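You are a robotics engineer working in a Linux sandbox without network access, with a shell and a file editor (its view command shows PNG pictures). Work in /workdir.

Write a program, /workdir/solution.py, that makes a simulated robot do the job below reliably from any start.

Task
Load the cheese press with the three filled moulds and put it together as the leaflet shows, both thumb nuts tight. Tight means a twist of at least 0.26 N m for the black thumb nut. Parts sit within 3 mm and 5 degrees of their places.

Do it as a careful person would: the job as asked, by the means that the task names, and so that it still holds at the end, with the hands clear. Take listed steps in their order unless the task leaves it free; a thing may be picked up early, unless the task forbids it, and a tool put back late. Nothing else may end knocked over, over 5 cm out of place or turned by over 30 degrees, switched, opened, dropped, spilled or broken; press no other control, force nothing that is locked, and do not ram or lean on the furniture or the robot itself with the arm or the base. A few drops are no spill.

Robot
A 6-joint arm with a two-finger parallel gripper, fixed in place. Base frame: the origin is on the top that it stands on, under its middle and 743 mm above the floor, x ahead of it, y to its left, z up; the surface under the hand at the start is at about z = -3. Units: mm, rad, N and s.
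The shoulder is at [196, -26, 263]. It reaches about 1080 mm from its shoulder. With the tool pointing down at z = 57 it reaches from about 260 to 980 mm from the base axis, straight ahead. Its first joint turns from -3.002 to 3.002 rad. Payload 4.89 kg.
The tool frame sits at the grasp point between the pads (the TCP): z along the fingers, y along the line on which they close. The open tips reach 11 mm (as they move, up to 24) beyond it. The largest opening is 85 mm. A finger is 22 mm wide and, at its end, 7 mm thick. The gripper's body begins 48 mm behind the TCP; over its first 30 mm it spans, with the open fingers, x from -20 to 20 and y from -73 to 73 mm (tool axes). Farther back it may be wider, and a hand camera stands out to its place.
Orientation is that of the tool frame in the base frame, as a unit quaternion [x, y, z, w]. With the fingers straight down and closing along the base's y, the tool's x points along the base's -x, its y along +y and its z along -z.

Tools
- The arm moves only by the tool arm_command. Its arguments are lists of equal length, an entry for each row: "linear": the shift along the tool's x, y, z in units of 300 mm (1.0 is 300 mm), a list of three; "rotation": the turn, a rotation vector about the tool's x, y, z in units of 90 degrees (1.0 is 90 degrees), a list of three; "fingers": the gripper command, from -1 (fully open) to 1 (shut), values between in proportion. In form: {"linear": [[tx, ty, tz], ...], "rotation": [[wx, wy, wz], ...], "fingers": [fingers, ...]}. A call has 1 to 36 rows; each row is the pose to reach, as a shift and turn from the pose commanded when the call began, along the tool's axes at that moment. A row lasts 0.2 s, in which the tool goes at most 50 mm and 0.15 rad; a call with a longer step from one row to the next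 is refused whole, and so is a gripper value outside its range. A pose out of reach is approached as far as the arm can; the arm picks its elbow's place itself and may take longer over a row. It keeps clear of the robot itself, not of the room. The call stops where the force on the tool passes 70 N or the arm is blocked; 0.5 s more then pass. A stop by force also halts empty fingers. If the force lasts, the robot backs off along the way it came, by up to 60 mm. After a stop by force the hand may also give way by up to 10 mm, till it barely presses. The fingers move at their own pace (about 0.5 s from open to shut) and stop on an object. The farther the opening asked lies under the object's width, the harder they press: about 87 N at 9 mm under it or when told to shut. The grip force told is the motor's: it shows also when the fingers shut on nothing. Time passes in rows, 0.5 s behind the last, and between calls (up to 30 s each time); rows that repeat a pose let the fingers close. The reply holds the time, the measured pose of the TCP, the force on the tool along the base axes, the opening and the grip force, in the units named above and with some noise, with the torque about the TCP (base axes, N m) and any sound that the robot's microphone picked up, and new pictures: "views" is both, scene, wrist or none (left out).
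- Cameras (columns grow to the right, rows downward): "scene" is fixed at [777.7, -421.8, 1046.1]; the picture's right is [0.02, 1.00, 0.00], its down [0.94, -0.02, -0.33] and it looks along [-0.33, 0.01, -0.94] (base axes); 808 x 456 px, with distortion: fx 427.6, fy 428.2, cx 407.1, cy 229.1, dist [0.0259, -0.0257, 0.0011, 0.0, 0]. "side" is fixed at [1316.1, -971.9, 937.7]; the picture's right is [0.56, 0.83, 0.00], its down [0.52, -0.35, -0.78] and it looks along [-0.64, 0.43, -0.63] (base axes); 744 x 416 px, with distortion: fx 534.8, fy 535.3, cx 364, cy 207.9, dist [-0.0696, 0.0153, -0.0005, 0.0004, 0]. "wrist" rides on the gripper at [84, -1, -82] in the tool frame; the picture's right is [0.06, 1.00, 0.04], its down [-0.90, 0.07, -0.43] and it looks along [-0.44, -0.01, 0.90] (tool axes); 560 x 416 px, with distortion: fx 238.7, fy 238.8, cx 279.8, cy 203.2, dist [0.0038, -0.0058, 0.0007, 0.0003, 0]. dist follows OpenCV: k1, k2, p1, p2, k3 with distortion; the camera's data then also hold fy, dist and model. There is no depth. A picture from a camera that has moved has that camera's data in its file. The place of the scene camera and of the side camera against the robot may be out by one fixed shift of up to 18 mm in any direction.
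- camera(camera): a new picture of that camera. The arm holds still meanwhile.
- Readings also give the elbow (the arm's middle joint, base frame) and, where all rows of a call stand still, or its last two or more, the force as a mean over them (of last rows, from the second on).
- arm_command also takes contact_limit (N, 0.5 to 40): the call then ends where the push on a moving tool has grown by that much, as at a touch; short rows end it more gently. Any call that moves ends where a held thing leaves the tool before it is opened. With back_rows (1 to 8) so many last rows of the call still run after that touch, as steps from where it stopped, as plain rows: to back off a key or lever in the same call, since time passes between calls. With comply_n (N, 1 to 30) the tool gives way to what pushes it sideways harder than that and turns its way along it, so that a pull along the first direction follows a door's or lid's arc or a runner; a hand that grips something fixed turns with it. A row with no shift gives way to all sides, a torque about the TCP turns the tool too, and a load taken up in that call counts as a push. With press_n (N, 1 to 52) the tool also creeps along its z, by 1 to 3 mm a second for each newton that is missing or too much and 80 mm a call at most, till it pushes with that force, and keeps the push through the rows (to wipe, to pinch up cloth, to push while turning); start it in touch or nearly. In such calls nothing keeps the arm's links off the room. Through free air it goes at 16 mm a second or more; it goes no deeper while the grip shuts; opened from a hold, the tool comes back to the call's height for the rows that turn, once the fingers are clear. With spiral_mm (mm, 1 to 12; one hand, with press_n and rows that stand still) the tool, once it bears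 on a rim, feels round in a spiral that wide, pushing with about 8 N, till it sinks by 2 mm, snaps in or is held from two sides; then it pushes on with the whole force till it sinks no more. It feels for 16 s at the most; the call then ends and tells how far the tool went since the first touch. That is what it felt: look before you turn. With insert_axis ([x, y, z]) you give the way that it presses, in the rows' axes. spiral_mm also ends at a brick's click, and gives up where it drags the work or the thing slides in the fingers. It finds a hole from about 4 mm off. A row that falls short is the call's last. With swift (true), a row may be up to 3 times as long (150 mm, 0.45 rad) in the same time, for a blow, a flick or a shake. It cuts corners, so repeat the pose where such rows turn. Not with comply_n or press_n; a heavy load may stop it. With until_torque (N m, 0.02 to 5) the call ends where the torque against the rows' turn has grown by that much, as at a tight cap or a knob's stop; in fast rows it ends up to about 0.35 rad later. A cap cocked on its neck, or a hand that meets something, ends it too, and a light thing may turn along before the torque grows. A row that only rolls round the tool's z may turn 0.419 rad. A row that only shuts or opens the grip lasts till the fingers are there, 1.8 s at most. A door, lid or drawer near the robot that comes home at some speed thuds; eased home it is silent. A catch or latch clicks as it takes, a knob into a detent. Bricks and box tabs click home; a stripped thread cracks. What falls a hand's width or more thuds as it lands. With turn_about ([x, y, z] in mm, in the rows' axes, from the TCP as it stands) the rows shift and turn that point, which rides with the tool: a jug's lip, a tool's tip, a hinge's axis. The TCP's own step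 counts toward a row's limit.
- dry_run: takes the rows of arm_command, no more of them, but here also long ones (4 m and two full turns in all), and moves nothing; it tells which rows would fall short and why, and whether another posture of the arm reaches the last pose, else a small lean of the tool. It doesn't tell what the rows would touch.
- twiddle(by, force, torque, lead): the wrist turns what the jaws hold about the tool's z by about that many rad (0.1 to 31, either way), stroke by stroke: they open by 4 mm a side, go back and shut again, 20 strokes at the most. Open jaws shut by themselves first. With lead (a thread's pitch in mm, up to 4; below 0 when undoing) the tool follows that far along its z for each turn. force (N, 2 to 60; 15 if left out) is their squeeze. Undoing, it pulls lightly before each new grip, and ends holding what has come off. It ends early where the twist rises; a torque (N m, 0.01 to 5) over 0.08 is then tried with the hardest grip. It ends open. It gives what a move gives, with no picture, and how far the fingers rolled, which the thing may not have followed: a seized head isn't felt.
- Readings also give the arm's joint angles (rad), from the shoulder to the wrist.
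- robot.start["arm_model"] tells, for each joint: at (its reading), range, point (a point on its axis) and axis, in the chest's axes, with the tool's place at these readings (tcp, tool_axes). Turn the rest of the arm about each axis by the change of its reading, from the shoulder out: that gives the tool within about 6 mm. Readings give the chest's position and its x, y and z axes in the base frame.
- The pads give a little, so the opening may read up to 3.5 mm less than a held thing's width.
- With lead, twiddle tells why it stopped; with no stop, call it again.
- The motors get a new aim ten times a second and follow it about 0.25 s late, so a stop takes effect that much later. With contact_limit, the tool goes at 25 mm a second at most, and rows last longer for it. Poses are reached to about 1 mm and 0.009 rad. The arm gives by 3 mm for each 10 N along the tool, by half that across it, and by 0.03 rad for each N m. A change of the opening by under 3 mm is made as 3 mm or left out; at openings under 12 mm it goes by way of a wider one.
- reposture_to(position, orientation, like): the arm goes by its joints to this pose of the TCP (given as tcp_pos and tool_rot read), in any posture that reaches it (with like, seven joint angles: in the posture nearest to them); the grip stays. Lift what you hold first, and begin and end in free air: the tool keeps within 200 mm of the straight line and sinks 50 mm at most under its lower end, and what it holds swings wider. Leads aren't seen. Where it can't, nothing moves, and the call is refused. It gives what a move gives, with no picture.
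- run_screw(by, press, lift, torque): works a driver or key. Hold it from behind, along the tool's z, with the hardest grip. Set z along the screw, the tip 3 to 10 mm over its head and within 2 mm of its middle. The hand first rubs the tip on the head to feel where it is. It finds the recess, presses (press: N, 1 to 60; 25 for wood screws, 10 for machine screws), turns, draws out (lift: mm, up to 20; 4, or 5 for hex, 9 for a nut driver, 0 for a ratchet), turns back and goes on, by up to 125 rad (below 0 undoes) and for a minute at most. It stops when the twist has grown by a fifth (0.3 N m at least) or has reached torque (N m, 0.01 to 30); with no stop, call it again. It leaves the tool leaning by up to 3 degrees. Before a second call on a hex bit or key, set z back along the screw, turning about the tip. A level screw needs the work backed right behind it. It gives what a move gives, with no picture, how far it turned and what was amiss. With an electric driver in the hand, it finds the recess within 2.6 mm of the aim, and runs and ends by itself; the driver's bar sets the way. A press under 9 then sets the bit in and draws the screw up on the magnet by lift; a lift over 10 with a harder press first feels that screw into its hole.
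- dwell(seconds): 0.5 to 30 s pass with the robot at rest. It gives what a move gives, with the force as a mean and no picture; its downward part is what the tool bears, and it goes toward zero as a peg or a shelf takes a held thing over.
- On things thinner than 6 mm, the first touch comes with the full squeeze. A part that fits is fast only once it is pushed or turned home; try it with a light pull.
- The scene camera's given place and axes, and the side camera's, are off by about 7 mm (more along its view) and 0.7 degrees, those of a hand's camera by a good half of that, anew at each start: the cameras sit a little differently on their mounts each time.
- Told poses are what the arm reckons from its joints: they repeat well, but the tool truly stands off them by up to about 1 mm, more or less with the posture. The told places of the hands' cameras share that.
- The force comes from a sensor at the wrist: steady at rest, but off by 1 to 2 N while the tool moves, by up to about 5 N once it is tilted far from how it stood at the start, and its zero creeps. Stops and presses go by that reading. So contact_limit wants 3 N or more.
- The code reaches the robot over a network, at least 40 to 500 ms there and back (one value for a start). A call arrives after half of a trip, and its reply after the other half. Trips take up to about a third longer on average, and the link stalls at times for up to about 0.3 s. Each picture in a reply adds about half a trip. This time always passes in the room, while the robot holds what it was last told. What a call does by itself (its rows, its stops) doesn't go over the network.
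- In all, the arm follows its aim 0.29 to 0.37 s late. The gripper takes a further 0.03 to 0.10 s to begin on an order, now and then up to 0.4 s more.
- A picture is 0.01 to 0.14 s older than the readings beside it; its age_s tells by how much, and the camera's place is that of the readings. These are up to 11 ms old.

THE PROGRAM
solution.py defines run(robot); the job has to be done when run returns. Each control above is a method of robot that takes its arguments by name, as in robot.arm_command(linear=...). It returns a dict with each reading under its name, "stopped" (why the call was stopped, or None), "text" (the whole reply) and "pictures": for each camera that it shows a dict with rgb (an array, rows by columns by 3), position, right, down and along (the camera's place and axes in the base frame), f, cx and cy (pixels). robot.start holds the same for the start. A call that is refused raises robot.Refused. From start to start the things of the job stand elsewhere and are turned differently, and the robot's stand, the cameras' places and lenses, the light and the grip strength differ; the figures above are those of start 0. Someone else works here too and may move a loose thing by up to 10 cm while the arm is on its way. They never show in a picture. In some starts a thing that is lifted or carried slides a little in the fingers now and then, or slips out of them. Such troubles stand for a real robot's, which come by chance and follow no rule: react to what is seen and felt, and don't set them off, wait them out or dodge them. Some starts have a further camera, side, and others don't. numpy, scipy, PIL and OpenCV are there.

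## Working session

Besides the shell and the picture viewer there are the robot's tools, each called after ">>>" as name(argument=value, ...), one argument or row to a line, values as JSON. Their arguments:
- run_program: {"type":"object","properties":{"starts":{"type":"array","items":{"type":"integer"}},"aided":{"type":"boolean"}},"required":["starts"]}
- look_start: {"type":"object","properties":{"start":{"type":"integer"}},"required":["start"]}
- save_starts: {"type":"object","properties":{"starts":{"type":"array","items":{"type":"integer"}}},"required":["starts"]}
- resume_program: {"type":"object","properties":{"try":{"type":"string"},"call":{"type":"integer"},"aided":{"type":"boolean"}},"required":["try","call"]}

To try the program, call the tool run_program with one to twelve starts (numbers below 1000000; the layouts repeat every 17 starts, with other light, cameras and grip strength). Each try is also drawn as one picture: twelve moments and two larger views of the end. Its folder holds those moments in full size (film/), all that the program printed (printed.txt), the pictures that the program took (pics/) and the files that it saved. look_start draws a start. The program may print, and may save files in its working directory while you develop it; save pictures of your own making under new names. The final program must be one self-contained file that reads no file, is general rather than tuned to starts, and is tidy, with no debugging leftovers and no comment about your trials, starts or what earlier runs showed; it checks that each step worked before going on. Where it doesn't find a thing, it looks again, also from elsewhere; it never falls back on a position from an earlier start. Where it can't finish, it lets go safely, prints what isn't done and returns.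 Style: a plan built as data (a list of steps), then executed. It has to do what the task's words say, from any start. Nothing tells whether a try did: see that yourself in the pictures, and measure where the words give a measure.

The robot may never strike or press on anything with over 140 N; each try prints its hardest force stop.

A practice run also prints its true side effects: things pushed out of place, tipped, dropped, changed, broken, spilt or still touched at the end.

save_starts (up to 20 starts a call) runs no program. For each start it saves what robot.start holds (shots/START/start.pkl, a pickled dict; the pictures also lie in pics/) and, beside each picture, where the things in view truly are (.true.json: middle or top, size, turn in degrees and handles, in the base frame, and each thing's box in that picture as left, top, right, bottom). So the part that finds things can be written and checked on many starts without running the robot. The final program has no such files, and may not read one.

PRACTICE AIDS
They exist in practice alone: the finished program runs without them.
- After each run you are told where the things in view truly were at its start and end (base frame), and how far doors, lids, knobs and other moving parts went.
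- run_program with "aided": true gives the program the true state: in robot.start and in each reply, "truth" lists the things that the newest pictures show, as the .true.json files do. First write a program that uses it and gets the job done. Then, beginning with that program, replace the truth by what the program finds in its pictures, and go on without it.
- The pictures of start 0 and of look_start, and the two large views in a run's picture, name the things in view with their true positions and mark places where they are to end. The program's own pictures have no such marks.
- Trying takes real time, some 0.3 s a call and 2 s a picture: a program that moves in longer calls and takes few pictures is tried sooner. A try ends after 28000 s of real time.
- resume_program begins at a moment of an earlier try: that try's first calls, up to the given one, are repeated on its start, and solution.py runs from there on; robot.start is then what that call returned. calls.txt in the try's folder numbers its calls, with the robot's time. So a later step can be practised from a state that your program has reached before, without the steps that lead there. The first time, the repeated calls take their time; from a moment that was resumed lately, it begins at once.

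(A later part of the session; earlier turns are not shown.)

```bash
cd /workdir; cat dev/a_head.py dev/b_arm.py dev/f_cell.py
```

```text
"""Loads the cheese press and puts it together in the order of its leaflet.

Lengths are in mm. A pose is a 4 x 4 matrix. A part's own frame has its origin in the middle of its
underside and x along its length. All parts share one scale, which is measured on the press base.
"""
import itertools
from collections import namedtuple

import cv2
import numpy as np
from scipy import ndimage
from scipy.spatial.transform import Rotation

UP = np.array([0.0, 0.0, 1.0])


class Trouble(Exception):
    """A step did not work out."""


# ---------------------------------------------------------------------------------------- poses

def pose(at=(0, 0, 0), turn=(0, 0, 0)):
    T = np.eye(4)
    T[:3, :3] = cv2.Rodrigues(np.array(turn, float))[0]
    T[:3, 3] = at
    return T


def upright(at, yaw=0.0):
    return pose(at, (0, 0, yaw))


def hand(at, yaw, lean=0.0):
    """A tool pose with the fingers down and the camera toward yaw; a lean below 0 raises the camera."""
    return upright(at, yaw) @ pose(turn=(0, lean, 0)) @ np.diag([1.0, -1.0, -1.0, 1.0])


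def inverse(T):
    out = np.eye(4)
    out[:3, :3] = T[:3, :3].T
    out[:3, 3] = -T[:3, 3] @ T[:3, :3]
    return out


def apply(T, points):
    return np.asarray(points, float) @ T[:3, :3].T + T[:3, 3]


def shifted(T, by):
    out = T.copy()
    out[:3, 3] += by
    return out


def turn_of(T):
    return Rotation.from_matrix(T[:3, :3]).as_rotvec()


def yaw_of(T):
    return np.arctan2(T[1, 0], T[0, 0])


def tilt_of(T):
    return np.arccos(np.clip(T[2, 2], -1, 1))


def wrap(angle, period=2 * np.pi):
    return (angle + period / 2) % period - period / 2


def norm(v):
    return np.linalg.norm(v, axis=-1)


def unit(v):
    return v / np.maximum(norm(v), 1e-9)[..., None]


def heading(angle):
    return np.stack([np.cos(angle), np.sin(angle), np.zeros_like(angle)], -1)


# ------------------------------------------------------------------------------------------ arm

class Linkage:
    """The arm's links and limits in its elbow-up posture, taken from the robot's own model."""

    def __init__(self, start):
        model = start["arm_model"]
        chest = np.array(start["chest position"], float)
        point, axis = np.array(model["point"]) + chest, np.array(model["axis"])
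        side = unit(axis[1])
        self.origin = point[0]
        self.upper = norm(np.cross(point[3] - point[1], side))
        self.fore = norm(np.cross(point[4] - point[3], side))
        self.upper_side, self.fore_side, self.wrist_side = (point[[1, 3, 6]] - point[0]) @ side
        self.wrist = norm(np.cross(point[6] - point[5], axis[6]))
        self.tool = (np.array(model["tcp"]) + chest - point[5]) @ axis[6]
        self.roll_limit = model["range"][6][1] - 0.08

    def solve(self, T, spare=8.0):
        """The last joint's angle and the links as (end, end, radius), or None out of reach."""
        z = T[:3, 2]
        head = T[:3, 3] - self.tool * z
        out = head - self.origin
        if norm(out[:2]) < self.wrist_side + 100:
            return None
        pan = np.arctan2(out[1], out[0]) - np.arcsin(self.wrist_side / norm(out[:2]))
        ahead, side = heading(pan), heading(pan + np.pi / 2)
        if abs(side @ z) > 0.85:
            return None
        back = unit(np.cross(side, z))
        neck = head + self.wrist * back
        x, y = (neck - self.origin) @ ahead, neck[2] - self.origin[2]
        span = np.hypot(x, y)
        if not 150 < span < self.upper + self.fore - spare:
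            return None
        lift = np.arctan2(y, x) + np.arccos((self.upper ** 2 + span ** 2 - self.fore ** 2) / (2 * self.upper * span))
        elbow = self.origin + self.upper * (np.cos(lift) * ahead + np.sin(lift) * UP)
        wrist = neck - (self.wrist_side - self.fore_side) * side
        links = [(self.origin + self.upper_side * side, elbow + self.upper_side * side, 62),
                 (elbow + self.upper_side * side, elbow + self.fore_side * side, 66),
                 (elbow + self.fore_side * side, wrist, 48), (wrist - 20 * side, neck, 50),
                 (neck + 20 * back, head, 50), (head - 20 * z, T[:3, 3] - 135 * z, 42)]
        return np.arctan2(np.cross(back, T[:3, 0]) @ z, back @ T[:3, 0]), links

    def reaches(self, T, spare=8.0):
        state = self.solve(T, spare)
        return state is not None and abs(state[0]) < self.roll_limit

    def line(self, A, B, step):
        """Poses from A to B, turning the way that the last joint allows; None if there is no such way."""
        swing = np.cross(A[:3, 2], B[:3, 2])
        swing = unit(swing) * np.arctan2(norm(swing), A[:3, 2] @ B[:3, 2])
        roll = turn_of(inverse(pose(turn=swing) @ A) @ B)[2]
        first, last = self.solve(A, 0), self.solve(B, 2)
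        if last is None or abs(last[0]) > self.roll_limit + 0.05:
            return None
        if first is not None:
            roll += 2 * np.pi * np.round((last[0] - first[0] - roll) / (2 * np.pi))
        way = B[:3, 3] - A[:3, 3]
        count = int(np.ceil(max(norm(way) / step, (norm(swing) + abs(roll)) / 0.14, 1)))
        poses = []
        for share in np.arange(1, count + 1) / count:
            T = pose(turn=share * swing) @ A @ pose(turn=(0, 0, share * roll))
            T[:3, 3] = A[:3, 3] + share * way
            poses.append(T)
        return poses


def line_distance(points, a, b):
    share = np.clip((points - a) @ (b - a) / ((b - a) @ (b - a)), 0, 1)
    return norm(points - a - share[:, None] * (b - a))


class Arm:
    """Moves the tool and keeps the latest readings.

    T is the measured pose. Rows count from the commanded pose, which no reading tells: aim is its estimate.
    """

    def __init__(self, robot):
        self.robot = robot
        self.linkage = Linkage(robot.start)
        self.fingers = -1.0
        self.note(robot.start)

    def note(self, reply, aim=None):
        self.reply = reply
        self.T = pose(reply["tcp_pos"], Rotation.from_quat(reply["tool_rot"]).as_rotvec())
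        self.force = np.array(reply.get("mean force", reply["wrist_force"]), float)
        self.moment = np.array(reply["moment"], float)
        self.opening, self.roll = reply["opening"], reply["joint angles"][6]
        noise = np.repeat([0.35 + 0.15 * norm(self.force), 0.003 + 0.02 * norm(self.moment)], 3)
        slopes = np.eye(6)
        slopes[:3, 3:] = np.cross(np.eye(3), self.T[:3, 3]).T
        slopes /= noise[:, None]
        if aim is None or norm((self.T - aim)[:3, 3]) > 4 + 0.4 * norm(self.force):
            self.aim, self.certainty = self.T, slopes.T @ slopes
        elif norm((aim - self.aim)[:3, 3]) > 10:
            self.certainty = 0.85 * self.certainty + slopes.T @ slopes
            miss = np.r_[(self.T - aim)[:3, 3], turn_of(self.T @ inverse(aim))] / noise
            self.aim = pose(*np.linalg.solve(self.certainty, slopes.T @ miss).reshape(2, 3)) @ aim
        else:
            self.aim = aim

    def follow(self, poses, opening=None, **options):
        """Runs through the poses, a row each. False if it was stopped or fell short."""
        if opening is not None:
            self.fingers = float(np.clip(1 - opening / 42.5, -1, 1))
        for first in range(0, len(poses), 36):
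            rows = [inverse(poses[first - 1] if first else self.aim) @ T for T in poses[first:first + 36]]
            turns = []
            for row in rows:
                turn = turn_of(row)
                other = turn - 2 * np.pi * unit(turn)
                turns.append(other if turns and norm(other - turns[-1]) < norm(turn - turns[-1]) else turn)
            reply = self.robot.arm_command(linear=[(row[:3, 3] / 300).tolist() for row in rows],
                                           rotation=[(turn / (np.pi / 2)).tolist() for turn in turns],
                                           fingers=[self.fingers] * len(rows), **options)
            goal = self.aim @ pose(rows[-1][:3, 3], turns[-1])
            pressed = "press_n" in options
            self.note(reply, None if reply["stopped"] or pressed else goal)
            if reply["stopped"] or (norm((goal - self.T)[:3, 3]) > 15 and not pressed):
                return False
        return True

    def move(self, *goals, step=40.0, **options):
        poses = [self.aim]
        for goal in goals:
            leg = self.linkage.line(poses[-1], goal, step)
            if leg is None:
                raise Trouble("a pose is out of reach")
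            poses += leg
        return self.follow(poses[1:] + poses[-1:], **options)

    def shift(self, by, step=40.0, **options):
        count = int(np.ceil(max(norm(np.asarray(by, float)) / step, 1)))
        return self.follow([shifted(self.aim, np.multiply(by, k / count)) for k in range(1, count + 1)], **options)

    def twist(self, angle, step=0.4, **options):
        count = int(np.ceil(max(abs(angle) / step, 1)))
        return self.follow([self.aim @ upright((0, 0, 0), angle * k / count) for k in range(1, count + 1)], **options)

    def rest(self, rows=2, **options):
        return self.follow([self.aim] * rows, **options)

    def grips(self, width):
        """Whether the fingers press on something of that width."""
        return -4.5 < self.opening - width < 3.5 and self.reply["gripper_force"] > 5

    def hides(self, eye, points, T=None):
        """Which points the arm covers, seen from the eye."""
        T = self.T if T is None else T
        state = self.linkage.solve(T, -5)
        links = (state[1] if state else []) + [(T[:3, 3], apply(T, (0, 0, -130)), 65),
                                               (self.linkage.origin * (1, 1, 0), self.linkage.origin, 130)]
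        rays = unit(points - eye)
        hidden = np.zeros(len(points), bool)
        for a, b, radius in links:
            for ball in np.linspace(a, b, 2 + int(norm(b - a) / 40)) - eye:
                hidden |= rays @ ball > np.sqrt(max(ball @ ball - (radius + 12) ** 2, 0))
        return hidden


# ------------------------------------------------------------------------------- the work place

LIES_AT = {BLOCK: 7, MOULD: 3, FOLLOWER: 3, WOOD: 18, SPRING: 4, STEEL: 18, NUT: 4}
WIDE = 85.0
HIGH = 330.0


class Cell:
    """What is known of the table, and ways across it that touch nothing."""

    def __init__(self, robot, wanted):
        self.robot = robot
        self.arm = Arm(robot)
        self.linkage = self.arm.linkage
        self.wanted = wanted
        self.mounts = []
        self.mount_error = np.eye(4)
        self.casts, self.offsets = {}, {}
        self.base = self.leaflet = self.held = self.plate = None
        self.loose, self.fitted = [], {}

    # Pictures

    def look(self):
        view = View(self.robot.camera(camera="wrist")["pictures"]["wrist"], self.arm.opening)
        self.mounts.append(inverse(self.arm.T) @ view.told)
        mount = np.mean(self.mounts, 0)
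        view.tool = view.told @ inverse(pose(mount[:3, 3], turn_of(mount)))
        view.T = view.told @ self.mount_error
        view.cast = self.casts.get("wrist", view.cast)
        return view

    def overview(self, camera="scene"):
        view = View(self.robot.camera(camera=camera)["pictures"][camera])
        view.T = shifted(view.told, self.offsets.get(camera, 0))
        view.cast = view.colour_cast(self.base.at if self.base else view.middle())
        return view

    def missing(self, kind):
        return self.wanted.count(kind) - sum(thing.kind is kind for thing in self.fitted.values())

    def fixtures(self):
        return [thing for thing in (self.base, self.leaflet, *self.fitted.values()) if thing]

    def is_loose(self, thing):
        taken = any(other.kind is thing.kind and norm((other.at - thing.at)[:2]) < 12 for other in self.fitted.values())
        return not taken and 230 < norm((thing.at - self.linkage.origin)[:2]) < 1130

    def survey(self, kinds, camera="scene"):
        """Notes roughly where the loose parts are."""
        view = self.overview(camera)
        for kind in kinds:
            found = search(view, kind, self.base.scale, self.base.at + LIES_AT[kind] * UP, 480 if kind.long else 680,
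                           self.missing(kind) + 2, self.fixtures()[1:] + [self.arm])
            found = [thing for thing in found if self.is_loose(thing) and thing.score > 0.2]
            self.loose = [thing for thing in self.loose if thing.kind is not kind] + found[:self.missing(kind)]

    def scan(self, view, around, radius):
        """Brings the loose parts around a point up to date from a picture of the hand's camera."""
        for kind, level in LIES_AT.items():
            if not self.missing(kind):
                continue
            old = [thing for thing in self.loose if thing.kind is kind]
            if len(old) >= self.missing(kind) and all(norm(thing.at - around) > radius + 130 for thing in old):
                continue
            middle = np.r_[around[:2], self.base.at[2] + level]
            found = []
            for guess in search(view, kind, self.base.scale, middle, radius, self.missing(kind) + 1, self.fixtures()[1:]):
                if guess.score > 0.35:
                    thing = refine(guess, [view], depth=4, tilt=0.02 * kind.long, reaches=(4, 3, 2, 2))
                    thing.score = np.sqrt(thing.score * guess.score)
                    if thing.score > 0.52 and self.is_loose(thing):
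                        found.append(thing)
            found.sort(key=lambda thing: -thing.score)
            unseen = [thing for thing in old
                      if all(norm(thing.at - new.at) > 25 for new in found)
                      and (norm(thing.at - middle) > radius - 20 or not self.in_view(thing, view))]
            self.loose = [thing for thing in self.loose if thing.kind is not kind] + (found + unseen)[:self.missing(kind)]

    def in_view(self, thing, view):
        points = thing.point(thing.kind.skin[::5])
        return view.shows(points, 12).mean() > 0.9 and unit(view.T[:3, 3] - thing.at)[2] > 0.8

    # Room

    def obstacles(self, but=None):
        things = [thing for thing in self.fixtures() + self.loose if thing is not but]
        return np.vstack([np.zeros((0, 3))] + [thing.point(thing.kind.skin) for thing in things])

    def gaps(self, T, opening, points):
        """The room left around the fingers and around the rest of the hand."""
        local = apply(inverse(T), points)
        local = local[np.all(np.abs(local - (25, 0, -60)) < (110, 105, 120), 1)]
        gaps = []
        for box in hand_boxes(opening):
            gaps.append(box.distance(local).min(initial=30.0))
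            if len(gaps) > 4:
                lowest = T[2, 3] + np.minimum(box.low * T[2, :3], box.high * T[2, :3]).sum()
                gaps.append(lowest - self.base.at[2] - 15)
        return min(gaps[:4]), min(gaps[4:])

    def arm_cost(self, T, points):
        """A price for the links coming near things; infinite out of reach."""
        state = self.linkage.solve(T, 4)
        if state is None or abs(state[0]) > self.linkage.roll_limit + 0.04:
            return np.inf
        points = points[points[:, 2] > self.base.at[2] + 100]
        gaps = np.array([line_distance(points, a, b).min(initial=500.0) - radius for a, b, radius in state[1]])
        return 1.2 * max(0, 3 - gaps[0]) + 0.3 * max(0, 15 - gaps[1:].min()) ** 2

    def route_cost(self, stops, opening, points):
        poses = [self.arm.T]
        for stop in stops:
            leg = self.linkage.line(poses[-1], stop, 25.0)
            if leg is None:
                return np.inf
            poses += leg
        cost = 0.3 * len(poses)
        for T in poses[1:]:
            near = points[(norm(points - T[:3, 3]) < 230) & (points[:, 2] > T[2, 3] - 110)]
            gap = min(self.gaps(T, opening, near))
            if self.held:
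                held = self.held.moved(T @ self.held.T)
                gap = min(gap, held.kind.bounds.distance(held.local(near)).min(initial=30.0))
            cost += 0.3 * max(0, 20 - gap) ** 2 + 1000 * (gap < -2) + 0.3 * self.arm_cost(T, points)
        return cost

    def raised(self, T, height):
        """The pose lifted to a height, and drawn toward the robot as far as it has to be."""
        T = shifted(T, max(height - T[2, 3], 0) * UP)
        inward = unit((self.linkage.origin - T[:3, 3]) * (1, 1, 0))
        return next((U for U in (shifted(T, k * inward) for k in range(0, 250, 5)) if self.linkage.solve(U, 6)), T)

    def travel(self, goal, opening=None):
        points = self.obstacles()
        opening = None if self.held else opening
        width = max(self.arm.opening, opening or 0)
        routes = [[goal]] + [[self.raised(self.arm.T, height), self.raised(goal, height), goal]
                             for height in self.base.at[2] + np.array([130, 175, 220, 255, 290, 350])]
        costs = [self.route_cost(route, width, points) for route in routes]
        if min(costs) == np.inf:
            raise Trouble("there is no way to a pose")
        if not self.arm.move(*routes[np.argmin(costs)], opening=opening, step=30.0 if self.held else 45.0):
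            raise Trouble(f"the arm was stopped on its way ({self.arm.reply['stopped']})")
        if norm((goal - self.arm.aim)[:3, 3]) > 1.5:
            self.arm.move(goal)

    def reachable(self, T):
        """The pose, or the nearest one turned about the vertical that the last joint allows."""
        turned = (upright(T[:3, 3], turn) @ pose(-T[:3, 3]) @ T for turn in (0, 0.15, -0.15, 0.3, -0.3))
        return next((U for U in turned if self.linkage.reaches(U)), None)

    # The press

    def spot_base(self, view, around, radius):
        scales = [self.base.scale] if self.base else (0.93, 1.0, 1.07)
        found = [thing for scale in scales for thing in search(view, BASE, scale, around, radius)]
        return max((thing for thing in found if thing.score > 0.25), key=lambda thing: thing.score, default=None)

    def view_press(self, stands):
        """Pictures from poses (x, y, z, yaw, lean) in the frame of the base, in the order that turns the hand least."""
        poses = [self.reachable(self.base.T @ hand(stand[:3], *np.radians(stand[3:]))) for stand in stands]
        poses = sorted((T for T in poses if T is not None), key=lambda T: self.linkage.solve(T)[0],
                       reverse=self.arm.roll > 0)
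        views = []
        for T in poses:
            self.travel(T, WIDE)
            views.append(self.look())
        return views

    def calibrate(self, views, reaches):
        """Fits the base's pose, the parts' scale and the error of the camera's mount to the views."""
        base, error = self.base, self.mount_error

        def trial(x):
            T = base.T @ upright(x[:3], x[3])
            if self.plate is not None:
                T[2, 3] = self.plate - PLATE * (base.scale + x[4])
            return Thing(BASE, T, base.scale + x[4]), error @ pose(x[5:8], x[8:])

        def place(x, view):
            thing, mount = trial(x)
            return inverse(view.told @ mount) @ thing.matrix

        fit = Fit(BASE, views, place, (10, 10, 10, 0.1, 0.05, 4, 4, 4, 0.008, 0.008, 0.008), reaches)
        self.base, self.mount_error = trial(fit.x)
        for view in views:
            view.T = view.told @ self.mount_error
        return min(refine(self.base, [view], 0.01, 0.01, 1e-4, reaches=(2,)).score for view in views)

    def sight_press(self):
        """A first idea of where the base stands."""
        self.base = self.plate = None
        stands = [self.arm.T] + [hand(self.linkage.origin * (1, 1, 0) + 620 * heading(angle), angle + np.pi)
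                                 for angle in np.radians([10, -30, -70, 45])]
        for T in stands:
            self.arm.move(self.raised(self.arm.T, HIGH), self.raised(T, HIGH), opening=WIDE)
            for take in (self.overview, self.look):
                view = take()
                self.base = self.spot_base(view, view.middle(), 500)
                if self.base:
                    return
        raise Trouble("the press base is not to be seen")

    def find_press(self):
        self.sight_press()
        self.arm.move(self.raised(hand(self.base.at, np.arctan2(*-self.base.at[1::-1])), HIGH))
        first = self.look()
        first.cast = self.casts["wrist"] = first.colour_cast(self.base.at)
        guess, self.base = self.base, None
        self.base = self.spot_base(first, guess.at, 150)
        if not self.base:
            raise Trouble("the press base is not where it seemed to be")
        views = self.view_press([(70, 0, 235, 0, -18), (0, 30, 235, 90, 12), (-70, 0, 235, 180, -18), (0, -30, 235, 270, 12)])
        if self.calibrate(views, (12, 10, 8, 6, 4, 3, 2, 2)) < 0.4:
            raise Trouble("the pictures of the press base do not agree")
        self.leaflet = find_leaflet(views + [first], self.base)
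        views += self.view_press([(55, 0, 185, 0, -12), (0, -10, 95, 90, 0), (-55, 0, 185, 180, -12), (0, 10, 95, 270, 0)])
        self.calibrate(views, (4, 3, 2))
        self.feel_plate()
        if self.calibrate(views, (4, 3, 2, 2, 2)) < 0.4:
            raise Trouble("the pictures of the press base do not agree")

    def feel_plate(self):
        """Touches the base, which tells how far the camera sits from the finger tips."""
        stands = [self.reachable(self.base.T @ hand(55 * UP, sign * np.pi / 2)) for sign in SIGNS]
        self.travel(min((T for T in stands if T is not None), key=lambda T: abs(self.linkage.solve(T)[0] - self.arm.roll)), 20)
        if self.arm.shift(-36 * UP, step=1.0, contact_limit=4):
            raise Trouble("the fingers did not meet the press base")
        self.plate = self.arm.T[2, 3] - finger_reach(self.arm.opening)
        rise = (self.plate - self.base.point(PLATE * UP)[2]) * UP
        camera = self.arm.T @ self.mounts[0]
        self.mount_error = pose(rise @ camera[:3, :3]) @ self.mount_error
        self.arm.shift(40 * UP)

    def move_base(self, T):
        change = T @ inverse(self.base.T)
        self.base = self.base.moved(upright(T[:3, 3], yaw_of(T)))
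        self.fitted = {key: thing.moved(change @ thing.T) for key, thing in self.fitted.items()}

    def see_base(self, views, guess, reaches):
        held = [self.held.moved(view.tool @ self.held.T) for view in views if self.held]
        return refine(guess, views, 6, 0.01, 0.05, reaches=reaches, others=list(self.fitted.values()) + held)

    def refind_base(self):
        """Looks for the press anew, from both of its long sides."""
        views = self.view_press([(0, 70, 250, 90, 0), (0, -70, 250, 270, 0)])
        guesses = [self.base] + [thing for view in views for thing in search(view, BASE, self.base.scale, self.base.at, 150, 2)]
        seen = max((self.see_base(views, guess, (8, 6, 4, 3, 2, 2)) for guess in guesses), key=lambda thing: thing.score)
        if seen.score < 0.3:
            raise Trouble("the press is not to be found any more")
        old = yaw_of(self.base.T)
        self.move_base(upright(seen.at, old + wrap(yaw_of(seen.T) - old, np.pi)))

    def check_base(self, view, spots):
        """Follows a shift of the press. True if the spots on it are about where they were thought to be."""
        seen = self.see_base([view], self.base, (3, 2, 2))
        wider = self.see_base([view], self.base, (9, 6, 4, 3, 2, 2))
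        seen = wider if wider.score > seen.score + 0.05 else seen
        if seen.score < 0.3:
            self.refind_base()
            return False
        still = norm(seen.point(spots) - self.base.point(spots)).max() < 1.5
        self.move_base(0.6 * self.base.T + 0.4 * seen.T if still else seen.T)
        return still

    def stand_back(self):
        """Takes the arm to where it covers least of the table for the fixed camera."""
        eye = np.array(self.robot.start["pictures"]["scene"]["position"])
        table = grid(self.base.at, 480, 40).reshape(-1, 3)
        out = (self.base.at - self.linkage.origin)[:2]
        table = table[(norm(table - self.base.at) < 480) & ((table - self.base.at)[:, :2] @ unit(out) > -250)]
        points, options = self.obstacles(), []
        for angle in np.arctan2(out[1], out[0]) + np.radians(np.arange(-30, 61, 15)):
            T = hand(self.linkage.origin * (1, 1, 0) + 400 * heading(angle) + HIGH * UP, angle + np.pi)
            options.append((100 * self.arm.hides(eye, table, T).mean() + self.arm_cost(T, points), T))
        self.travel(min(options, key=lambda option: option[0])[1], WIDE)

    def find_parts(self):
        self.stand_back()
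        view = self.overview()
        seen = self.spot_base(view, self.base.at, 60)
        if seen:
            self.offsets["scene"] = self.offsets.get("scene", 0) + self.base.at - seen.at
        self.leaflet = self.leaflet or find_leaflet([self.overview()], self.base)
        self.survey([kind for kind in LIES_AT if self.missing(kind)])
```

```bash
cd /workdir; cat dev/c_shapes.py dev/d_see.py dev/e_find.py
```

```text
# --------------------------------------------------------------------------------------- shapes

class Box:
    def __init__(self, x, y, z):
        self.low, self.high = np.sort(np.array([x, y, z], float), axis=1).T

    def edges(self, spacing):
        for k in range(3):
            count = max(2, int((self.high[k] - self.low[k]) / spacing))
            share = (np.arange(count) + 1) / (count + 1)
            i, j = (k + 1) % 3, (k + 2) % 3
            for a, b in itertools.product((self.low, self.high), repeat=2):
                points = np.empty((count, 3))
                points[:, i], points[:, j] = a[i], b[j]
                points[:, k] = self.low[k] + share * (self.high[k] - self.low[k])
                yield points, np.tile(np.eye(3)[k], (count, 1))

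    def outline(self, eye, spacing):
        return ()

    def hides(self, eye, points):
        way = points - eye + 1e-9
        a, b = (self.low + 0.05 - eye) / way, (self.high - 0.05 - eye) / way
        enter, leave = np.minimum(a, b).max(-1), np.maximum(a, b).min(-1)
        return (enter < leave) & (enter < 1) & (leave > 0)

    def distance(self, points):
        out = np.maximum(self.low - points, points - self.high)
        return norm(np.maximum(out, 0)) + np.minimum(out.max(-1), 0)

    def skin(self, spacing):
        axes = [np.linspace(a, b, 2 + int((b - a) / spacing)) for a, b in zip(self.low, self.high)]
        points = np.stack(np.meshgrid(*axes), -1).reshape(-1, 3)
        return points[self.distance(points) > -1e-6]


class Ring:
    """The rim of a hole or a recess."""

    def __init__(self, radius, z, x=0.0):
        self.radius, self.z, self.middle = radius, np.atleast_1d(z), np.array([x, 0.0, 0.0])

    def edges(self, spacing):
        count = max(20, int(2 * np.pi * self.radius / spacing))
        angle = np.arange(count) * 2 * np.pi / count
        for z in self.z:
            yield self.middle + z * UP + self.radius * heading(angle), heading(angle + np.pi / 2)

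    def outline(self, eye, spacing):
        return ()

    def hides(self, eye, points):
        return np.zeros(len(points), bool)

    def skin(self, spacing):
        return np.zeros((0, 3))


class Drum(Ring):
    """A cylinder along z."""

    def outline(self, eye, spacing):
        x, y = (eye - self.middle)[:2]
        if np.hypot(x, y) > 1.1 * self.radius:
            z = np.linspace(*self.z, 4 + int(np.ptp(self.z) / spacing))[1:-1]
            for sign in (-1, 1):
                angle = np.arctan2(y, x) + sign * np.arccos(self.radius / np.hypot(x, y))
                yield self.middle + self.radius * heading(angle) + z[:, None] * UP, np.tile(UP, (len(z), 1))

    def hides(self, eye, points, inset=0.05):
        start, way = eye - self.middle, points - eye + 1e-9
        a, b = (way[:, :2] ** 2).sum(1), way[:, :2] @ start[:2]
        root = np.sqrt(np.maximum(b * b - a * (start[:2] @ start[:2] - (self.radius - inset) ** 2), 0))
        low, high = (self.z[0] + 0.05 - eye[2]) / way[:, 2], (self.z[1] - 0.05 - eye[2]) / way[:, 2]
        enter = np.maximum((-b - root) / a, np.minimum(low, high))
        leave = np.minimum((-b + root) / a, np.maximum(low, high))
        return (enter < leave) & (enter < 1) & (leave > 0)

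    def skin(self, spacing):
        count = 4 * int(np.ceil(1.6 * self.radius / spacing + 0.5))
        ring = self.middle + self.radius * heading(np.arange(count) * 2 * np.pi / count)
        return np.vstack([ring + z * UP for z in np.linspace(*self.z, 2 + int(np.ptp(self.z) / spacing))])


class Star(Drum):
    """A knob with eight lobes, one of them on x."""

    def __init__(self, radius, flats, z):
        super().__init__(radius, z)
        self.depth = radius - flats

    def edges(self, spacing):
        angle = (np.arange(64) + 0.5) * np.pi / 32
        rim = (self.radius - self.depth * np.abs(np.sin(4 * angle)))[:, None] * heading(angle)
        for z in self.z:
            yield rim + z * UP, unit(np.roll(rim, -1, 0) - np.roll(rim, 1, 0))

    def outline(self, eye, spacing):
        return ()

    def hides(self, eye, points):
        return super().hides(eye, points, self.depth + 0.05)


class Shape:
    """A thing at scale 1, made of simple solids."""

    def __init__(self, name, solids, spacing):
        self.name, self.solids, self.spacing = name, solids, spacing
        self.lines = [line for solid in solids for line in solid.edges(spacing)]
        self.skin = np.vstack([solid.skin(2 * spacing) for solid in solids])
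        self.bounds = Box(*zip(self.skin.min(0), self.skin.max(0)))
        self.length, self.width, self.height = self.bounds.high - self.bounds.low

    def hides(self, eye, points):
        return np.any([solid.hides(eye, points) for solid in self.solids], 0)

    def edges(self, eye):
        """Points, directions and line numbers of the edges that can be seen from the eye."""
        lines = self.lines + [line for solid in self.solids for line in solid.outline(eye, self.spacing)]
        points, along = (np.vstack(column) for column in zip(*lines))
        number = np.repeat(np.arange(len(lines)), [len(line[0]) for line in lines])
        seen = ~self.hides(eye, points)
        return points[seen], along[seen], number[seen]


def slab(length, width, z, x=0.0, y=0.0):
    return Box((x - length / 2, x + length / 2), (y - width / 2, y + width / 2), z)


def ramp(x, zero, one):
    return np.clip((x - zero) / (one - zero), 0, 1)


class Kind(Shape):
    """A kind of part.

    face: height of its top face; colour: how well tones (red, blue, light) suit it; period: the turn
    after which it looks the same (0: round); grip: its width between the pads; tips: the height on it
    that the finger tips go down to; squeeze: how far under its width the fingers are sent; halo: the
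    radius at which its colour has to be gone.
    """

    def __init__(self, name, solids, spacing, face, colour, period=0.0, grip=0.0, tips=0.0, squeeze=0.0, halo=0.0):
        super().__init__(name, solids, spacing)
        self.face, self.colour, self.period = face, colour, period
        self.grip, self.tips, self.squeeze, self.halo = grip, tips, squeeze, halo
        self.long = period == np.pi


PLATE, POST_X, POST_TOP, PITCH = 10.0, 122.0, 164.0, 68.0
SIGNS = (-1, 1)
BASE = Kind("press base",
            [slab(290, 110, (0, PLATE))]
            + [slab(22, 5, (PLATE, 15.3), 75.6 * a, 33.7 * b) for a in SIGNS for b in SIGNS]
            + [slab(5, 39.5, (PLATE, 15.3), 105.8 * a) for a in SIGNS]
            + [Drum(3.75, (16, POST_TOP), POST_X * a) for a in SIGNS],
            3.5, PLATE, lambda red, blue, light: ramp(np.maximum(red, blue), -0.02, -0.1) * ramp(light, 20, 35), np.pi)
BLOCK = Kind("drip block", [slab(204.3, 60.3, (0, 18))] + [Ring(25.55, 18, PITCH * k) for k in (-1, 0, 1)],
             3.0, 18, lambda red, blue, light: ramp(np.hypot(red, blue), 0.22, 0.12) * ramp(light, 70, 120),
             np.pi, grip=60, tips=4, squeeze=7)
MOULD = Kind("mould", [Drum(25, (0, 60)), Ring(22, 60)],
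             2.5, 60, lambda red, blue, light: ramp(blue, -0.04, -0.12) * ramp(abs(red - 0.06), 0.2, 0.11),
             grip=50, tips=30, squeeze=4)
FOLLOWER = Kind("follower", [Drum(21, (0, 10)), Drum(10.9, (10, 38))],
                2.0, 38, lambda red, blue, light: ramp(blue - red, 0.15, 0.32) * ramp(blue, 0.03, 0.1),
                grip=22, tips=24, squeeze=6)
WOOD = Kind("wooden bar", [slab(274, 29.8, (0, 16))] + [Ring(4.75, 16, POST_X * a) for a in SIGNS],
            3.0, 16, lambda red, blue, light: ramp(red, 0.1, 0.28) * ramp(blue, -0.03, -0.12),
            np.pi, grip=30, tips=2, squeeze=10)
SPRING = Kind("spring", [Drum(9.4, (0, 32)), Ring(4.6, 32)],
              1.6, 32, lambda red, blue, light: ramp((red + 0.8 * blue) * np.sqrt(light), 2.6, 4.4) * ramp(red, 0.2, 0.35),
              grip=19, tips=15, squeeze=5, halo=22)
STEEL = Kind("steel bar", [slab(274, 22.1, (0, 6))] + [Ring(4.9, 6, POST_X * a) for a in SIGNS],
             3.0, 6, lambda red, blue, light: ramp(np.hypot(red, blue), 0.3, 0.16) * ramp(light, 20, 40),
             np.pi, grip=22, tips=-3, squeeze=10)
NUT = Kind("thumb nut", [Drum(9, (0, 14.5)), Star(18.8, 17.25, (14.5, 24.5))],
           1.6, 24.5, lambda red, blue, light: ramp(np.hypot(red, blue), 0.4, 0.22) * 1.2 * np.log(270 / (light + 10)),
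           np.pi / 4, grip=35, tips=13, squeeze=5, halo=27)
LEAFLET = Shape("leaflet", [Box((-200, 200), (2, 289), (-0.2, 0.1)), Box((11, 182), (15, 79), (0.1, 0.3))], 6.0)
LEAFLET_SLOPE = np.radians(61.5)


class Thing:
    """A shape with its pose and scale."""

    def __init__(self, kind, T, scale, score=0.0):
        self.kind, self.T, self.scale, self.score = kind, T, scale, score
        self.at = T[:3, 3]
        self.matrix = T @ np.diag([scale, scale, scale, 1.0])

    def moved(self, T):
        return Thing(self.kind, T, self.scale, self.score)

    def point(self, local):
        return apply(self.matrix, local)

    def local(self, points):
        return apply(np.linalg.inv(self.matrix), points)

    def hides(self, eye, points):
        return self.kind.hides(self.local(eye), self.local(points))


# --------------------------------------------------------------------------------------- seeing

def hand_boxes(opening):
    """The fingers, their links, the gripper's body and the camera, in the tool frame."""
    half = opening / 2
    tip = finger_reach(opening)
    sizes = [(11, half, half + 7.5, 20, 0), (11, half, half + 14, 38, 20), (19, max(half - 14, 0), half + 31, 62, 38)]
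    return [Box((-x, x), (sign * inner, sign * outer), (tip - back, tip - front))
            for x, inner, outer, back, front in sizes for sign in SIGNS] + [
        Box((-20, 20), (-55 - 0.43 * half, 55 + 0.43 * half), (-100, tip - 62)),
        Box((-55, 40), (-42, 42), (-150, -78)), Box((40, 104), (-20, 20), (-125, -72))]


def finger_reach(opening):
    """How far the finger tips stand beyond the TCP."""
    return np.sqrt(57.0 ** 2 - (opening / 2 - 6) ** 2) - 33.3


class View:
    """A picture and the place it was taken from."""

    def __init__(self, picture, opening=None):
        self.rgb = cv2.GaussianBlur(picture["rgb"].astype(np.float32), (0, 0), 0.7)
        self.told = np.eye(4)
        self.told[:3] = np.transpose([picture[key] for key in ("right", "down", "along", "position")])
        self.told = pose(self.told[:3, 3], turn_of(self.told))
        self.T = self.told
        self.tool = None
        self.opening = opening
        self.focal = np.array([picture["f"], picture.get("fy", picture["f"])])
        self.centre = np.array([picture["cx"], picture["cy"]])
        self.dist = np.array(picture.get("dist", np.zeros(5)), float)
        self.cast = np.zeros(2)

    def tones(self):
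        """Red and blue against green, free of the camera's colour cast, and the brightness."""
        log = np.log(self.rgb + 8)
        return log[..., 0] - log[..., 1] - self.cast[0], log[..., 2] - log[..., 1] - self.cast[1], self.rgb.mean(-1)

    def colour_cast(self, around):
        """The commonest tone around a point, which is that of the steel table."""
        points = grid(around, 330, 6).reshape(-1, 3)
        tones = self.sample(self.project(points), np.dstack(self.tones()).astype(np.float32))[self.shows(points)]
        tones = tones[(tones[:, 2] > 45) & (tones[:, 2] < 235), :2] + self.cast
        cast = np.zeros(2)
        for width in (0.15, 0.1, 0.06, 0.04, 0.04):
            weight = np.exp(-0.5 * (norm(tones - cast) / width) ** 2)
            cast = weight @ tones / (weight.sum() + 1e-9)
        return cast

    def pixels(self, local):
        """Where points, given in the camera's frame, show."""
        xy = np.clip(local[..., :2] / np.maximum(local[..., 2:], 1e-3), -1.7, 1.7)
        x, y = xy[..., 0], xy[..., 1]
        k1, k2, p1, p2, k3 = self.dist
        r2 = x * x + y * y
        gain = 1 + r2 * (k1 + r2 * (k2 + r2 * k3))
        bent = np.stack([x * gain + 2 * p1 * x * y + p2 * (r2 + 2 * x * x),
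                         y * gain + p1 * (r2 + 2 * y * y) + 2 * p2 * x * y], -1)
        corner = 1.15 * norm(self.centre / self.focal)
        return np.where(r2[..., None] < corner ** 2, bent, xy * 2) * self.focal + self.centre

    def project(self, points):
        return self.pixels(apply(inverse(self.T), points))

    def rays(self, pixels):
        plain = (np.array(pixels, float).reshape(-1, 1, 2) - self.centre) / self.focal
        xy = cv2.undistortPoints(plain, np.eye(3), self.dist)[:, 0]
        return np.c_[xy, np.ones(len(xy))] @ self.T[:3, :3].T

    def middle(self):
        """Where the camera's axis meets the level of the robot's foot."""
        return self.T[:3, 3] - self.T[:3, 2] * self.T[2, 3] / self.T[2, 2]

    def shows(self, points, margin=3):
        """Which points lie in the picture and are not behind the hand."""
        pixels = self.project(points)
        size = np.array(self.rgb.shape[1::-1])
        good = np.all((pixels > margin) & (pixels < size - 1 - margin), -1)
        if self.tool is not None:
            to_tool = inverse(self.tool)
            eye, local = apply(to_tool, self.T[:3, 3]), apply(to_tool, points)
            for box in hand_boxes(self.opening)[:7]:
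                good &= ~Box(*zip(box.low - 1.5, box.high + 1.5)).hides(eye, local)
        return good

    def sample(self, pixels, image=None):
        image = self.rgb if image is None else image
        flat = pixels.reshape(-1, pixels.shape[-2], 2).astype(np.float32)
        values = cv2.remap(image, flat, None, cv2.INTER_LINEAR, borderMode=cv2.BORDER_REPLICATE)
        return values.reshape(pixels.shape[:-1] + image.shape[2:])

    def edges_near(self, pixels, normals, reach):
        """The offset along each normal to the likeliest edge, and that edge's contrast."""
        steps = np.arange(-np.ceil(2 * reach) - 2, np.ceil(2 * reach) + 3) / 2
        across = pixels[:, None] + steps[:, None] * normals[:, None]
        along = (normals[:, ::-1] * (1, -1))[:, None]
        profile = sum(self.sample(across + k * along) for k in (-1.2, 0, 1.2)) / 3
        slope = norm(profile[:, 2:] - profile[:, :-2])
        left, middle, right = slope[:, :-2], slope[:, 1:-1], slope[:, 2:]
        worth = middle * (middle >= left) * (middle > right) * np.exp(-(steps[2:-2] / reach) ** 2)
        pick = np.arange(len(pixels)), worth.argmax(1)
        fine = 0.25 * (right[pick] - left[pick]) / np.maximum(2 * middle[pick] - left[pick] - right[pick], 1e-6)
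        found = worth[pick] > 0
        return np.where(found, steps[2:-2][pick[1]] + fine, reach), middle[pick] * found


class Match:
    """A shape's edges, paired with the edges next to them in one view."""

    def __init__(self, shape, view, to_camera, reach, others):
        self.view = view
        points, along, number = shape.edges(np.linalg.inv(to_camera)[:3, 3])
        world = apply(view.T @ to_camera, points)
        seen = view.shows(world)
        for other in others:
            seen &= ~other.hides(view.T[:3, 3], world)
        self.points, along, self.number = points[seen], along[seen], number[seen]
        self.pixels = view.pixels(apply(to_camera, self.points))
        run = view.pixels(apply(to_camera, self.points + along * 0.5)) - self.pixels
        self.normals = unit(run)[:, ::-1] * (1, -1)
        self.offset = self.contrast = self.share = np.zeros(len(self.points))
        if len(self.points):
            self.offset, self.contrast = view.edges_near(self.pixels, self.normals, reach)
            gap = self.pixels[:, None] - self.pixels
            crowded = ((self.number[:, None] != self.number) & (norm(gap) < 4 + shape.spacing * norm(run)[:, None])
                       & (np.abs((gap * self.normals[:, None]).sum(-1)) < 3)).any(1)
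            self.share = np.minimum(norm(run) * shape.spacing, 1) * np.where(crowded, 0.25, 1)
            self.share *= np.where(self.points[:, 2] < 0.01, 0.3, 1)
        self.weight = self.share * self.contrast ** 2 / (self.contrast ** 2 + 8.0 ** 2)

    def errors(self, to_camera):
        moved = self.view.pixels(apply(to_camera, self.points)) - self.pixels
        return (moved * self.normals).sum(1) - self.offset


class Fit:
    """Fits a shape's edges to views.

    place(x, view) gives the matrix from the shape to the camera; x is expected within spread of 0.
    """

    def __init__(self, shape, views, place, spread, reaches=(6, 4, 3, 2, 2), others=()):
        spread = np.asarray(spread, float)
        free = np.flatnonzero(spread)
        self.x = np.zeros(len(spread))

        def errors(x):
            return np.concatenate([match.errors(place(x, match.view)) for match in self.matches])

        for reach in reaches:
            self.matches = [Match(shape, view, place(self.x, view), reach, others) for view in views]
            weight = np.concatenate([match.weight for match in self.matches])
            error = errors(self.x)
            slopes = np.stack([(errors(self.x + 0.01 * step) - error) * 100 for step in np.diag(spread)[free]], 1)
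            change = np.zeros(len(free))
            for width in np.geomspace(reach, max(0.12 * reach, 0.35), 6):
                trust = weight / (1 + ((error + slopes @ change) / width) ** 2)
                change = -np.linalg.solve(slopes.T @ (slopes * trust[:, None]) + np.eye(len(free)),
                                          slopes.T @ (trust * error) + self.x[free] / spread[free])
            self.x[free] += change * spread[free]
        self.error = errors(self.x)
        share = np.concatenate([match.share for match in self.matches])
        self.amount = share.sum()
        self.support = (weight * np.exp(-(self.error / 1.2) ** 2)).sum() / max(self.amount, 8)


def grid(middle, radius, step):
    ticks = np.arange(-int(radius / step), int(radius / step) + 1) * step
    return np.stack(np.meshgrid(ticks, ticks, [0.0]), -1)[:, :, 0] + middle


def face_pattern(kind):
    """The edges of a part's top face with angles and weights, and spots to weigh its colour at."""
    groups = {}
    for points, along in kind.lines:
        if np.all(np.abs(points[:, 2] - kind.face) < 0.01):
            way = int(abs(along[0, 0])) if np.ptp(along, axis=0).max() < 0.01 else "round"
            groups.setdefault(way, []).append(np.c_[points[:, :2], np.arctan2(along[:, 1], along[:, 0])])
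    groups = {way: np.vstack(lines) for way, lines in groups.items()}
    weight = np.concatenate([np.full(len(rows), (0.5 if way == 0 else 1) / len(rows)) for way, rows in groups.items()])
    edges = np.vstack(list(groups.values()))
    half = edges[:, :2].max(0) * ((0.9, 0.7) if kind.long else 0.55)
    inside = np.stack(np.meshgrid(np.linspace(-1, 1, 25 if kind.long else 5), np.linspace(-1, 1, 5)), -1) * half
    spots = inside.reshape(-1, 2)
    shares = np.full(len(spots), 1 / len(spots))
    if kind.halo:
        spots = np.vstack([spots, kind.halo * heading(np.arange(24) * np.pi / 12)[:, :2]])
        shares = np.r_[shares, np.full(24, -1 / 24)]
    return edges[:, :2], edges[:, 2], weight / weight.sum(), spots, shares


def search(view, kind, scale, around, radius, count=1, blind=()):
    """The likeliest places, best first, of a part that stands upright on the level of `around`."""
    top = np.asarray(around, float) + kind.face * scale * UP
    step = np.clip((view.T[2, 3] - top[2]) / view.focal[0], 1.8 if kind.long else 1.2, 2.2 if kind.long else 1.8)
    step *= 2 if kind is BASE else 1
    points = grid(top, radius + max(0.55 * kind.length, kind.halo) * scale, step)
    flat, size = points.reshape(-1, 3), points.shape[:2]
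    seen = view.shows(flat)
    for thing in blind:
        seen[seen] = ~thing.hides(view.T[:3, 3], flat[seen])
    seen = seen.reshape(size).astype(np.float32)
    pixels = view.project(points)
    plan = view.sample(pixels)
    gx, gy = (cv2.Sobel(plan, -1, *order, scale=0.125) for order in ((1, 0), (0, 1)))
    gain = seen / ((gx * gx + gy * gy).sum(-1) + 6.0 ** 2)
    bends = [cv2.GaussianBlur(part.sum(-1) * gain, (0, 0), 0.7) for part in (gy * gy - gx * gx, -2 * gx * gy)]
    tint = view.sample(pixels, kind.colour(*view.tones()).astype(np.float32)) * seen
    edges, angles, weight, inside, shares = face_pattern(kind)
    half = int(max(norm(edges).max(), kind.halo) * scale / step) + 2

    def gather(image, spots, values, yaw):
        kernel = np.zeros((2 * half + 1,) * 2, np.float32)
        cells = np.rint(spots @ upright((0, 0, 0), yaw)[:2, :2].T * scale / step).astype(int) + half
        np.add.at(kernel, (cells[:, 1], cells[:, 0]), values)
        return cv2.filter2D(image, -1, kernel, borderType=cv2.BORDER_CONSTANT)

    best, best_yaw = np.zeros(size, np.float32), np.zeros(size)
    for yaw in np.linspace(0, kind.period, 1 + int(kind.period * half / 2.2), endpoint=False):
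        score = (gather(bends[0], edges, weight * np.cos(2 * (angles + yaw)), yaw)
                 + gather(bends[1], edges, weight * np.sin(2 * (angles + yaw)), yaw))
        score = np.maximum(score, 0) * np.minimum(1.25 * gather(tint, inside, shares, yaw), 1)
        best_yaw[score > best] = yaw
        best = np.maximum(best, score)
    best[norm(points - top) > radius] = 0
    found = []
    while len(found) < count and best.max() > 0.1:
        cell = np.unravel_index(best.argmax(), size)
        found.append(Thing(kind, upright(points[cell] - kind.face * scale * UP, best_yaw[cell]), scale, best[cell]))
        best[norm(points - points[cell]) < 0.8 * kind.width * scale] = 0
    return found


def refine(thing, views, slack=6.0, depth=8.0, turn=0.1, tilt=0.0, reaches=(6, 4, 3, 2, 2), others=()):
    """The thing, moved to where its edges show; its score is the share of them that was found."""
    pivot = thing.point((0, 0, thing.kind.face))

    def trial(x):
        return thing.moved(pose(pivot + x[:3], x[3:]) @ pose(-pivot) @ thing.T)

    spread = (slack, slack, depth, tilt, tilt, turn if thing.kind.period else 0)
    fit = Fit(thing.kind, views, lambda x, view: inverse(view.T) @ trial(x).matrix, spread, reaches, others)
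    result = trial(fit.x)
    result.score = fit.support
    return result


def find_leaflet(views, base):
    """The leaflet on its stand, found by the dark panel at its lower right."""
    panel = LEAFLET.solids[1]
    middle = (panel.low + panel.high) / 2
    slope = pose(turn=(LEAFLET_SLOPE, 0, 0))
    level = base.at[2] + apply(slope, middle)[2]
    corners = np.array([[x, y, 0] for x, y in itertools.product(*zip(panel.low[:2], panel.high[:2]))])
    guesses = []
    for view in views:
        red, blue, light = view.tones()
        dark = (light < 0.55 * ndimage.maximum_filter(light, 25)) & (red < 0.0) & (red + blue < -0.12)
        dark = cv2.morphologyEx(dark.astype(np.uint8), cv2.MORPH_CLOSE, np.ones((5, 5)))
        for contour in cv2.findContours(dark, cv2.RETR_EXTERNAL, cv2.CHAIN_APPROX_SIMPLE)[0]:
            hull = cv2.convexHull(contour).astype(np.float32)
            area = cv2.contourArea(hull)
            if area < 400:
                continue
            moments = cv2.moments(hull)
            ray = view.rays([moments["m10"] / moments["m00"], moments["m01"] / moments["m00"]])[0]
            spot = view.T[:3, 3] + ray * (level - view.T[2, 3]) / min(ray[2], -1e-3)
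            if not 130 < norm(spot - base.at) < 800:
                continue
            for yaw in np.radians(np.arange(0, 360, 3)):
                T = upright((0, 0, 0), yaw) @ slope
                T = shifted(T, spot - apply(T, middle))
                if (view.T[:3, 3] - spot) @ T[:3, 2] > 0:
                    quad = cv2.convexHull(view.project(apply(T, corners)).astype(np.float32))
                    common = cv2.intersectConvexConvex(hull, quad)[0]
                    guesses.append((common / max(area + cv2.contourArea(quad) - common, area), T))
    tried, best = [], None
    for overlap, T in sorted(guesses, key=lambda guess: -guess[0]):
        if overlap < 0.5 or len(tried) == 6:
            break
        if any(np.abs(T - other)[:3, 3].max() < 10 for other in tried):
            continue
        tried.append(T)

        def trial(x, T=T):
            spot = apply(T, middle) * (1, 1, 0)
            return Thing(LEAFLET, upright(spot + (x[0], x[1], 0), x[2]) @ pose(-spot) @ T, 1 + x[3])

        fit = Fit(LEAFLET, views, lambda x, view: inverse(view.T) @ trial(x).matrix, (15, 15, 0.1, 0.04),
                  (12, 9, 7, 5, 4, 3))
        if fit.support > (best.score if best else 0.3):
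            best = trial(fit.x)
            best.score = fit.support
    return best
```

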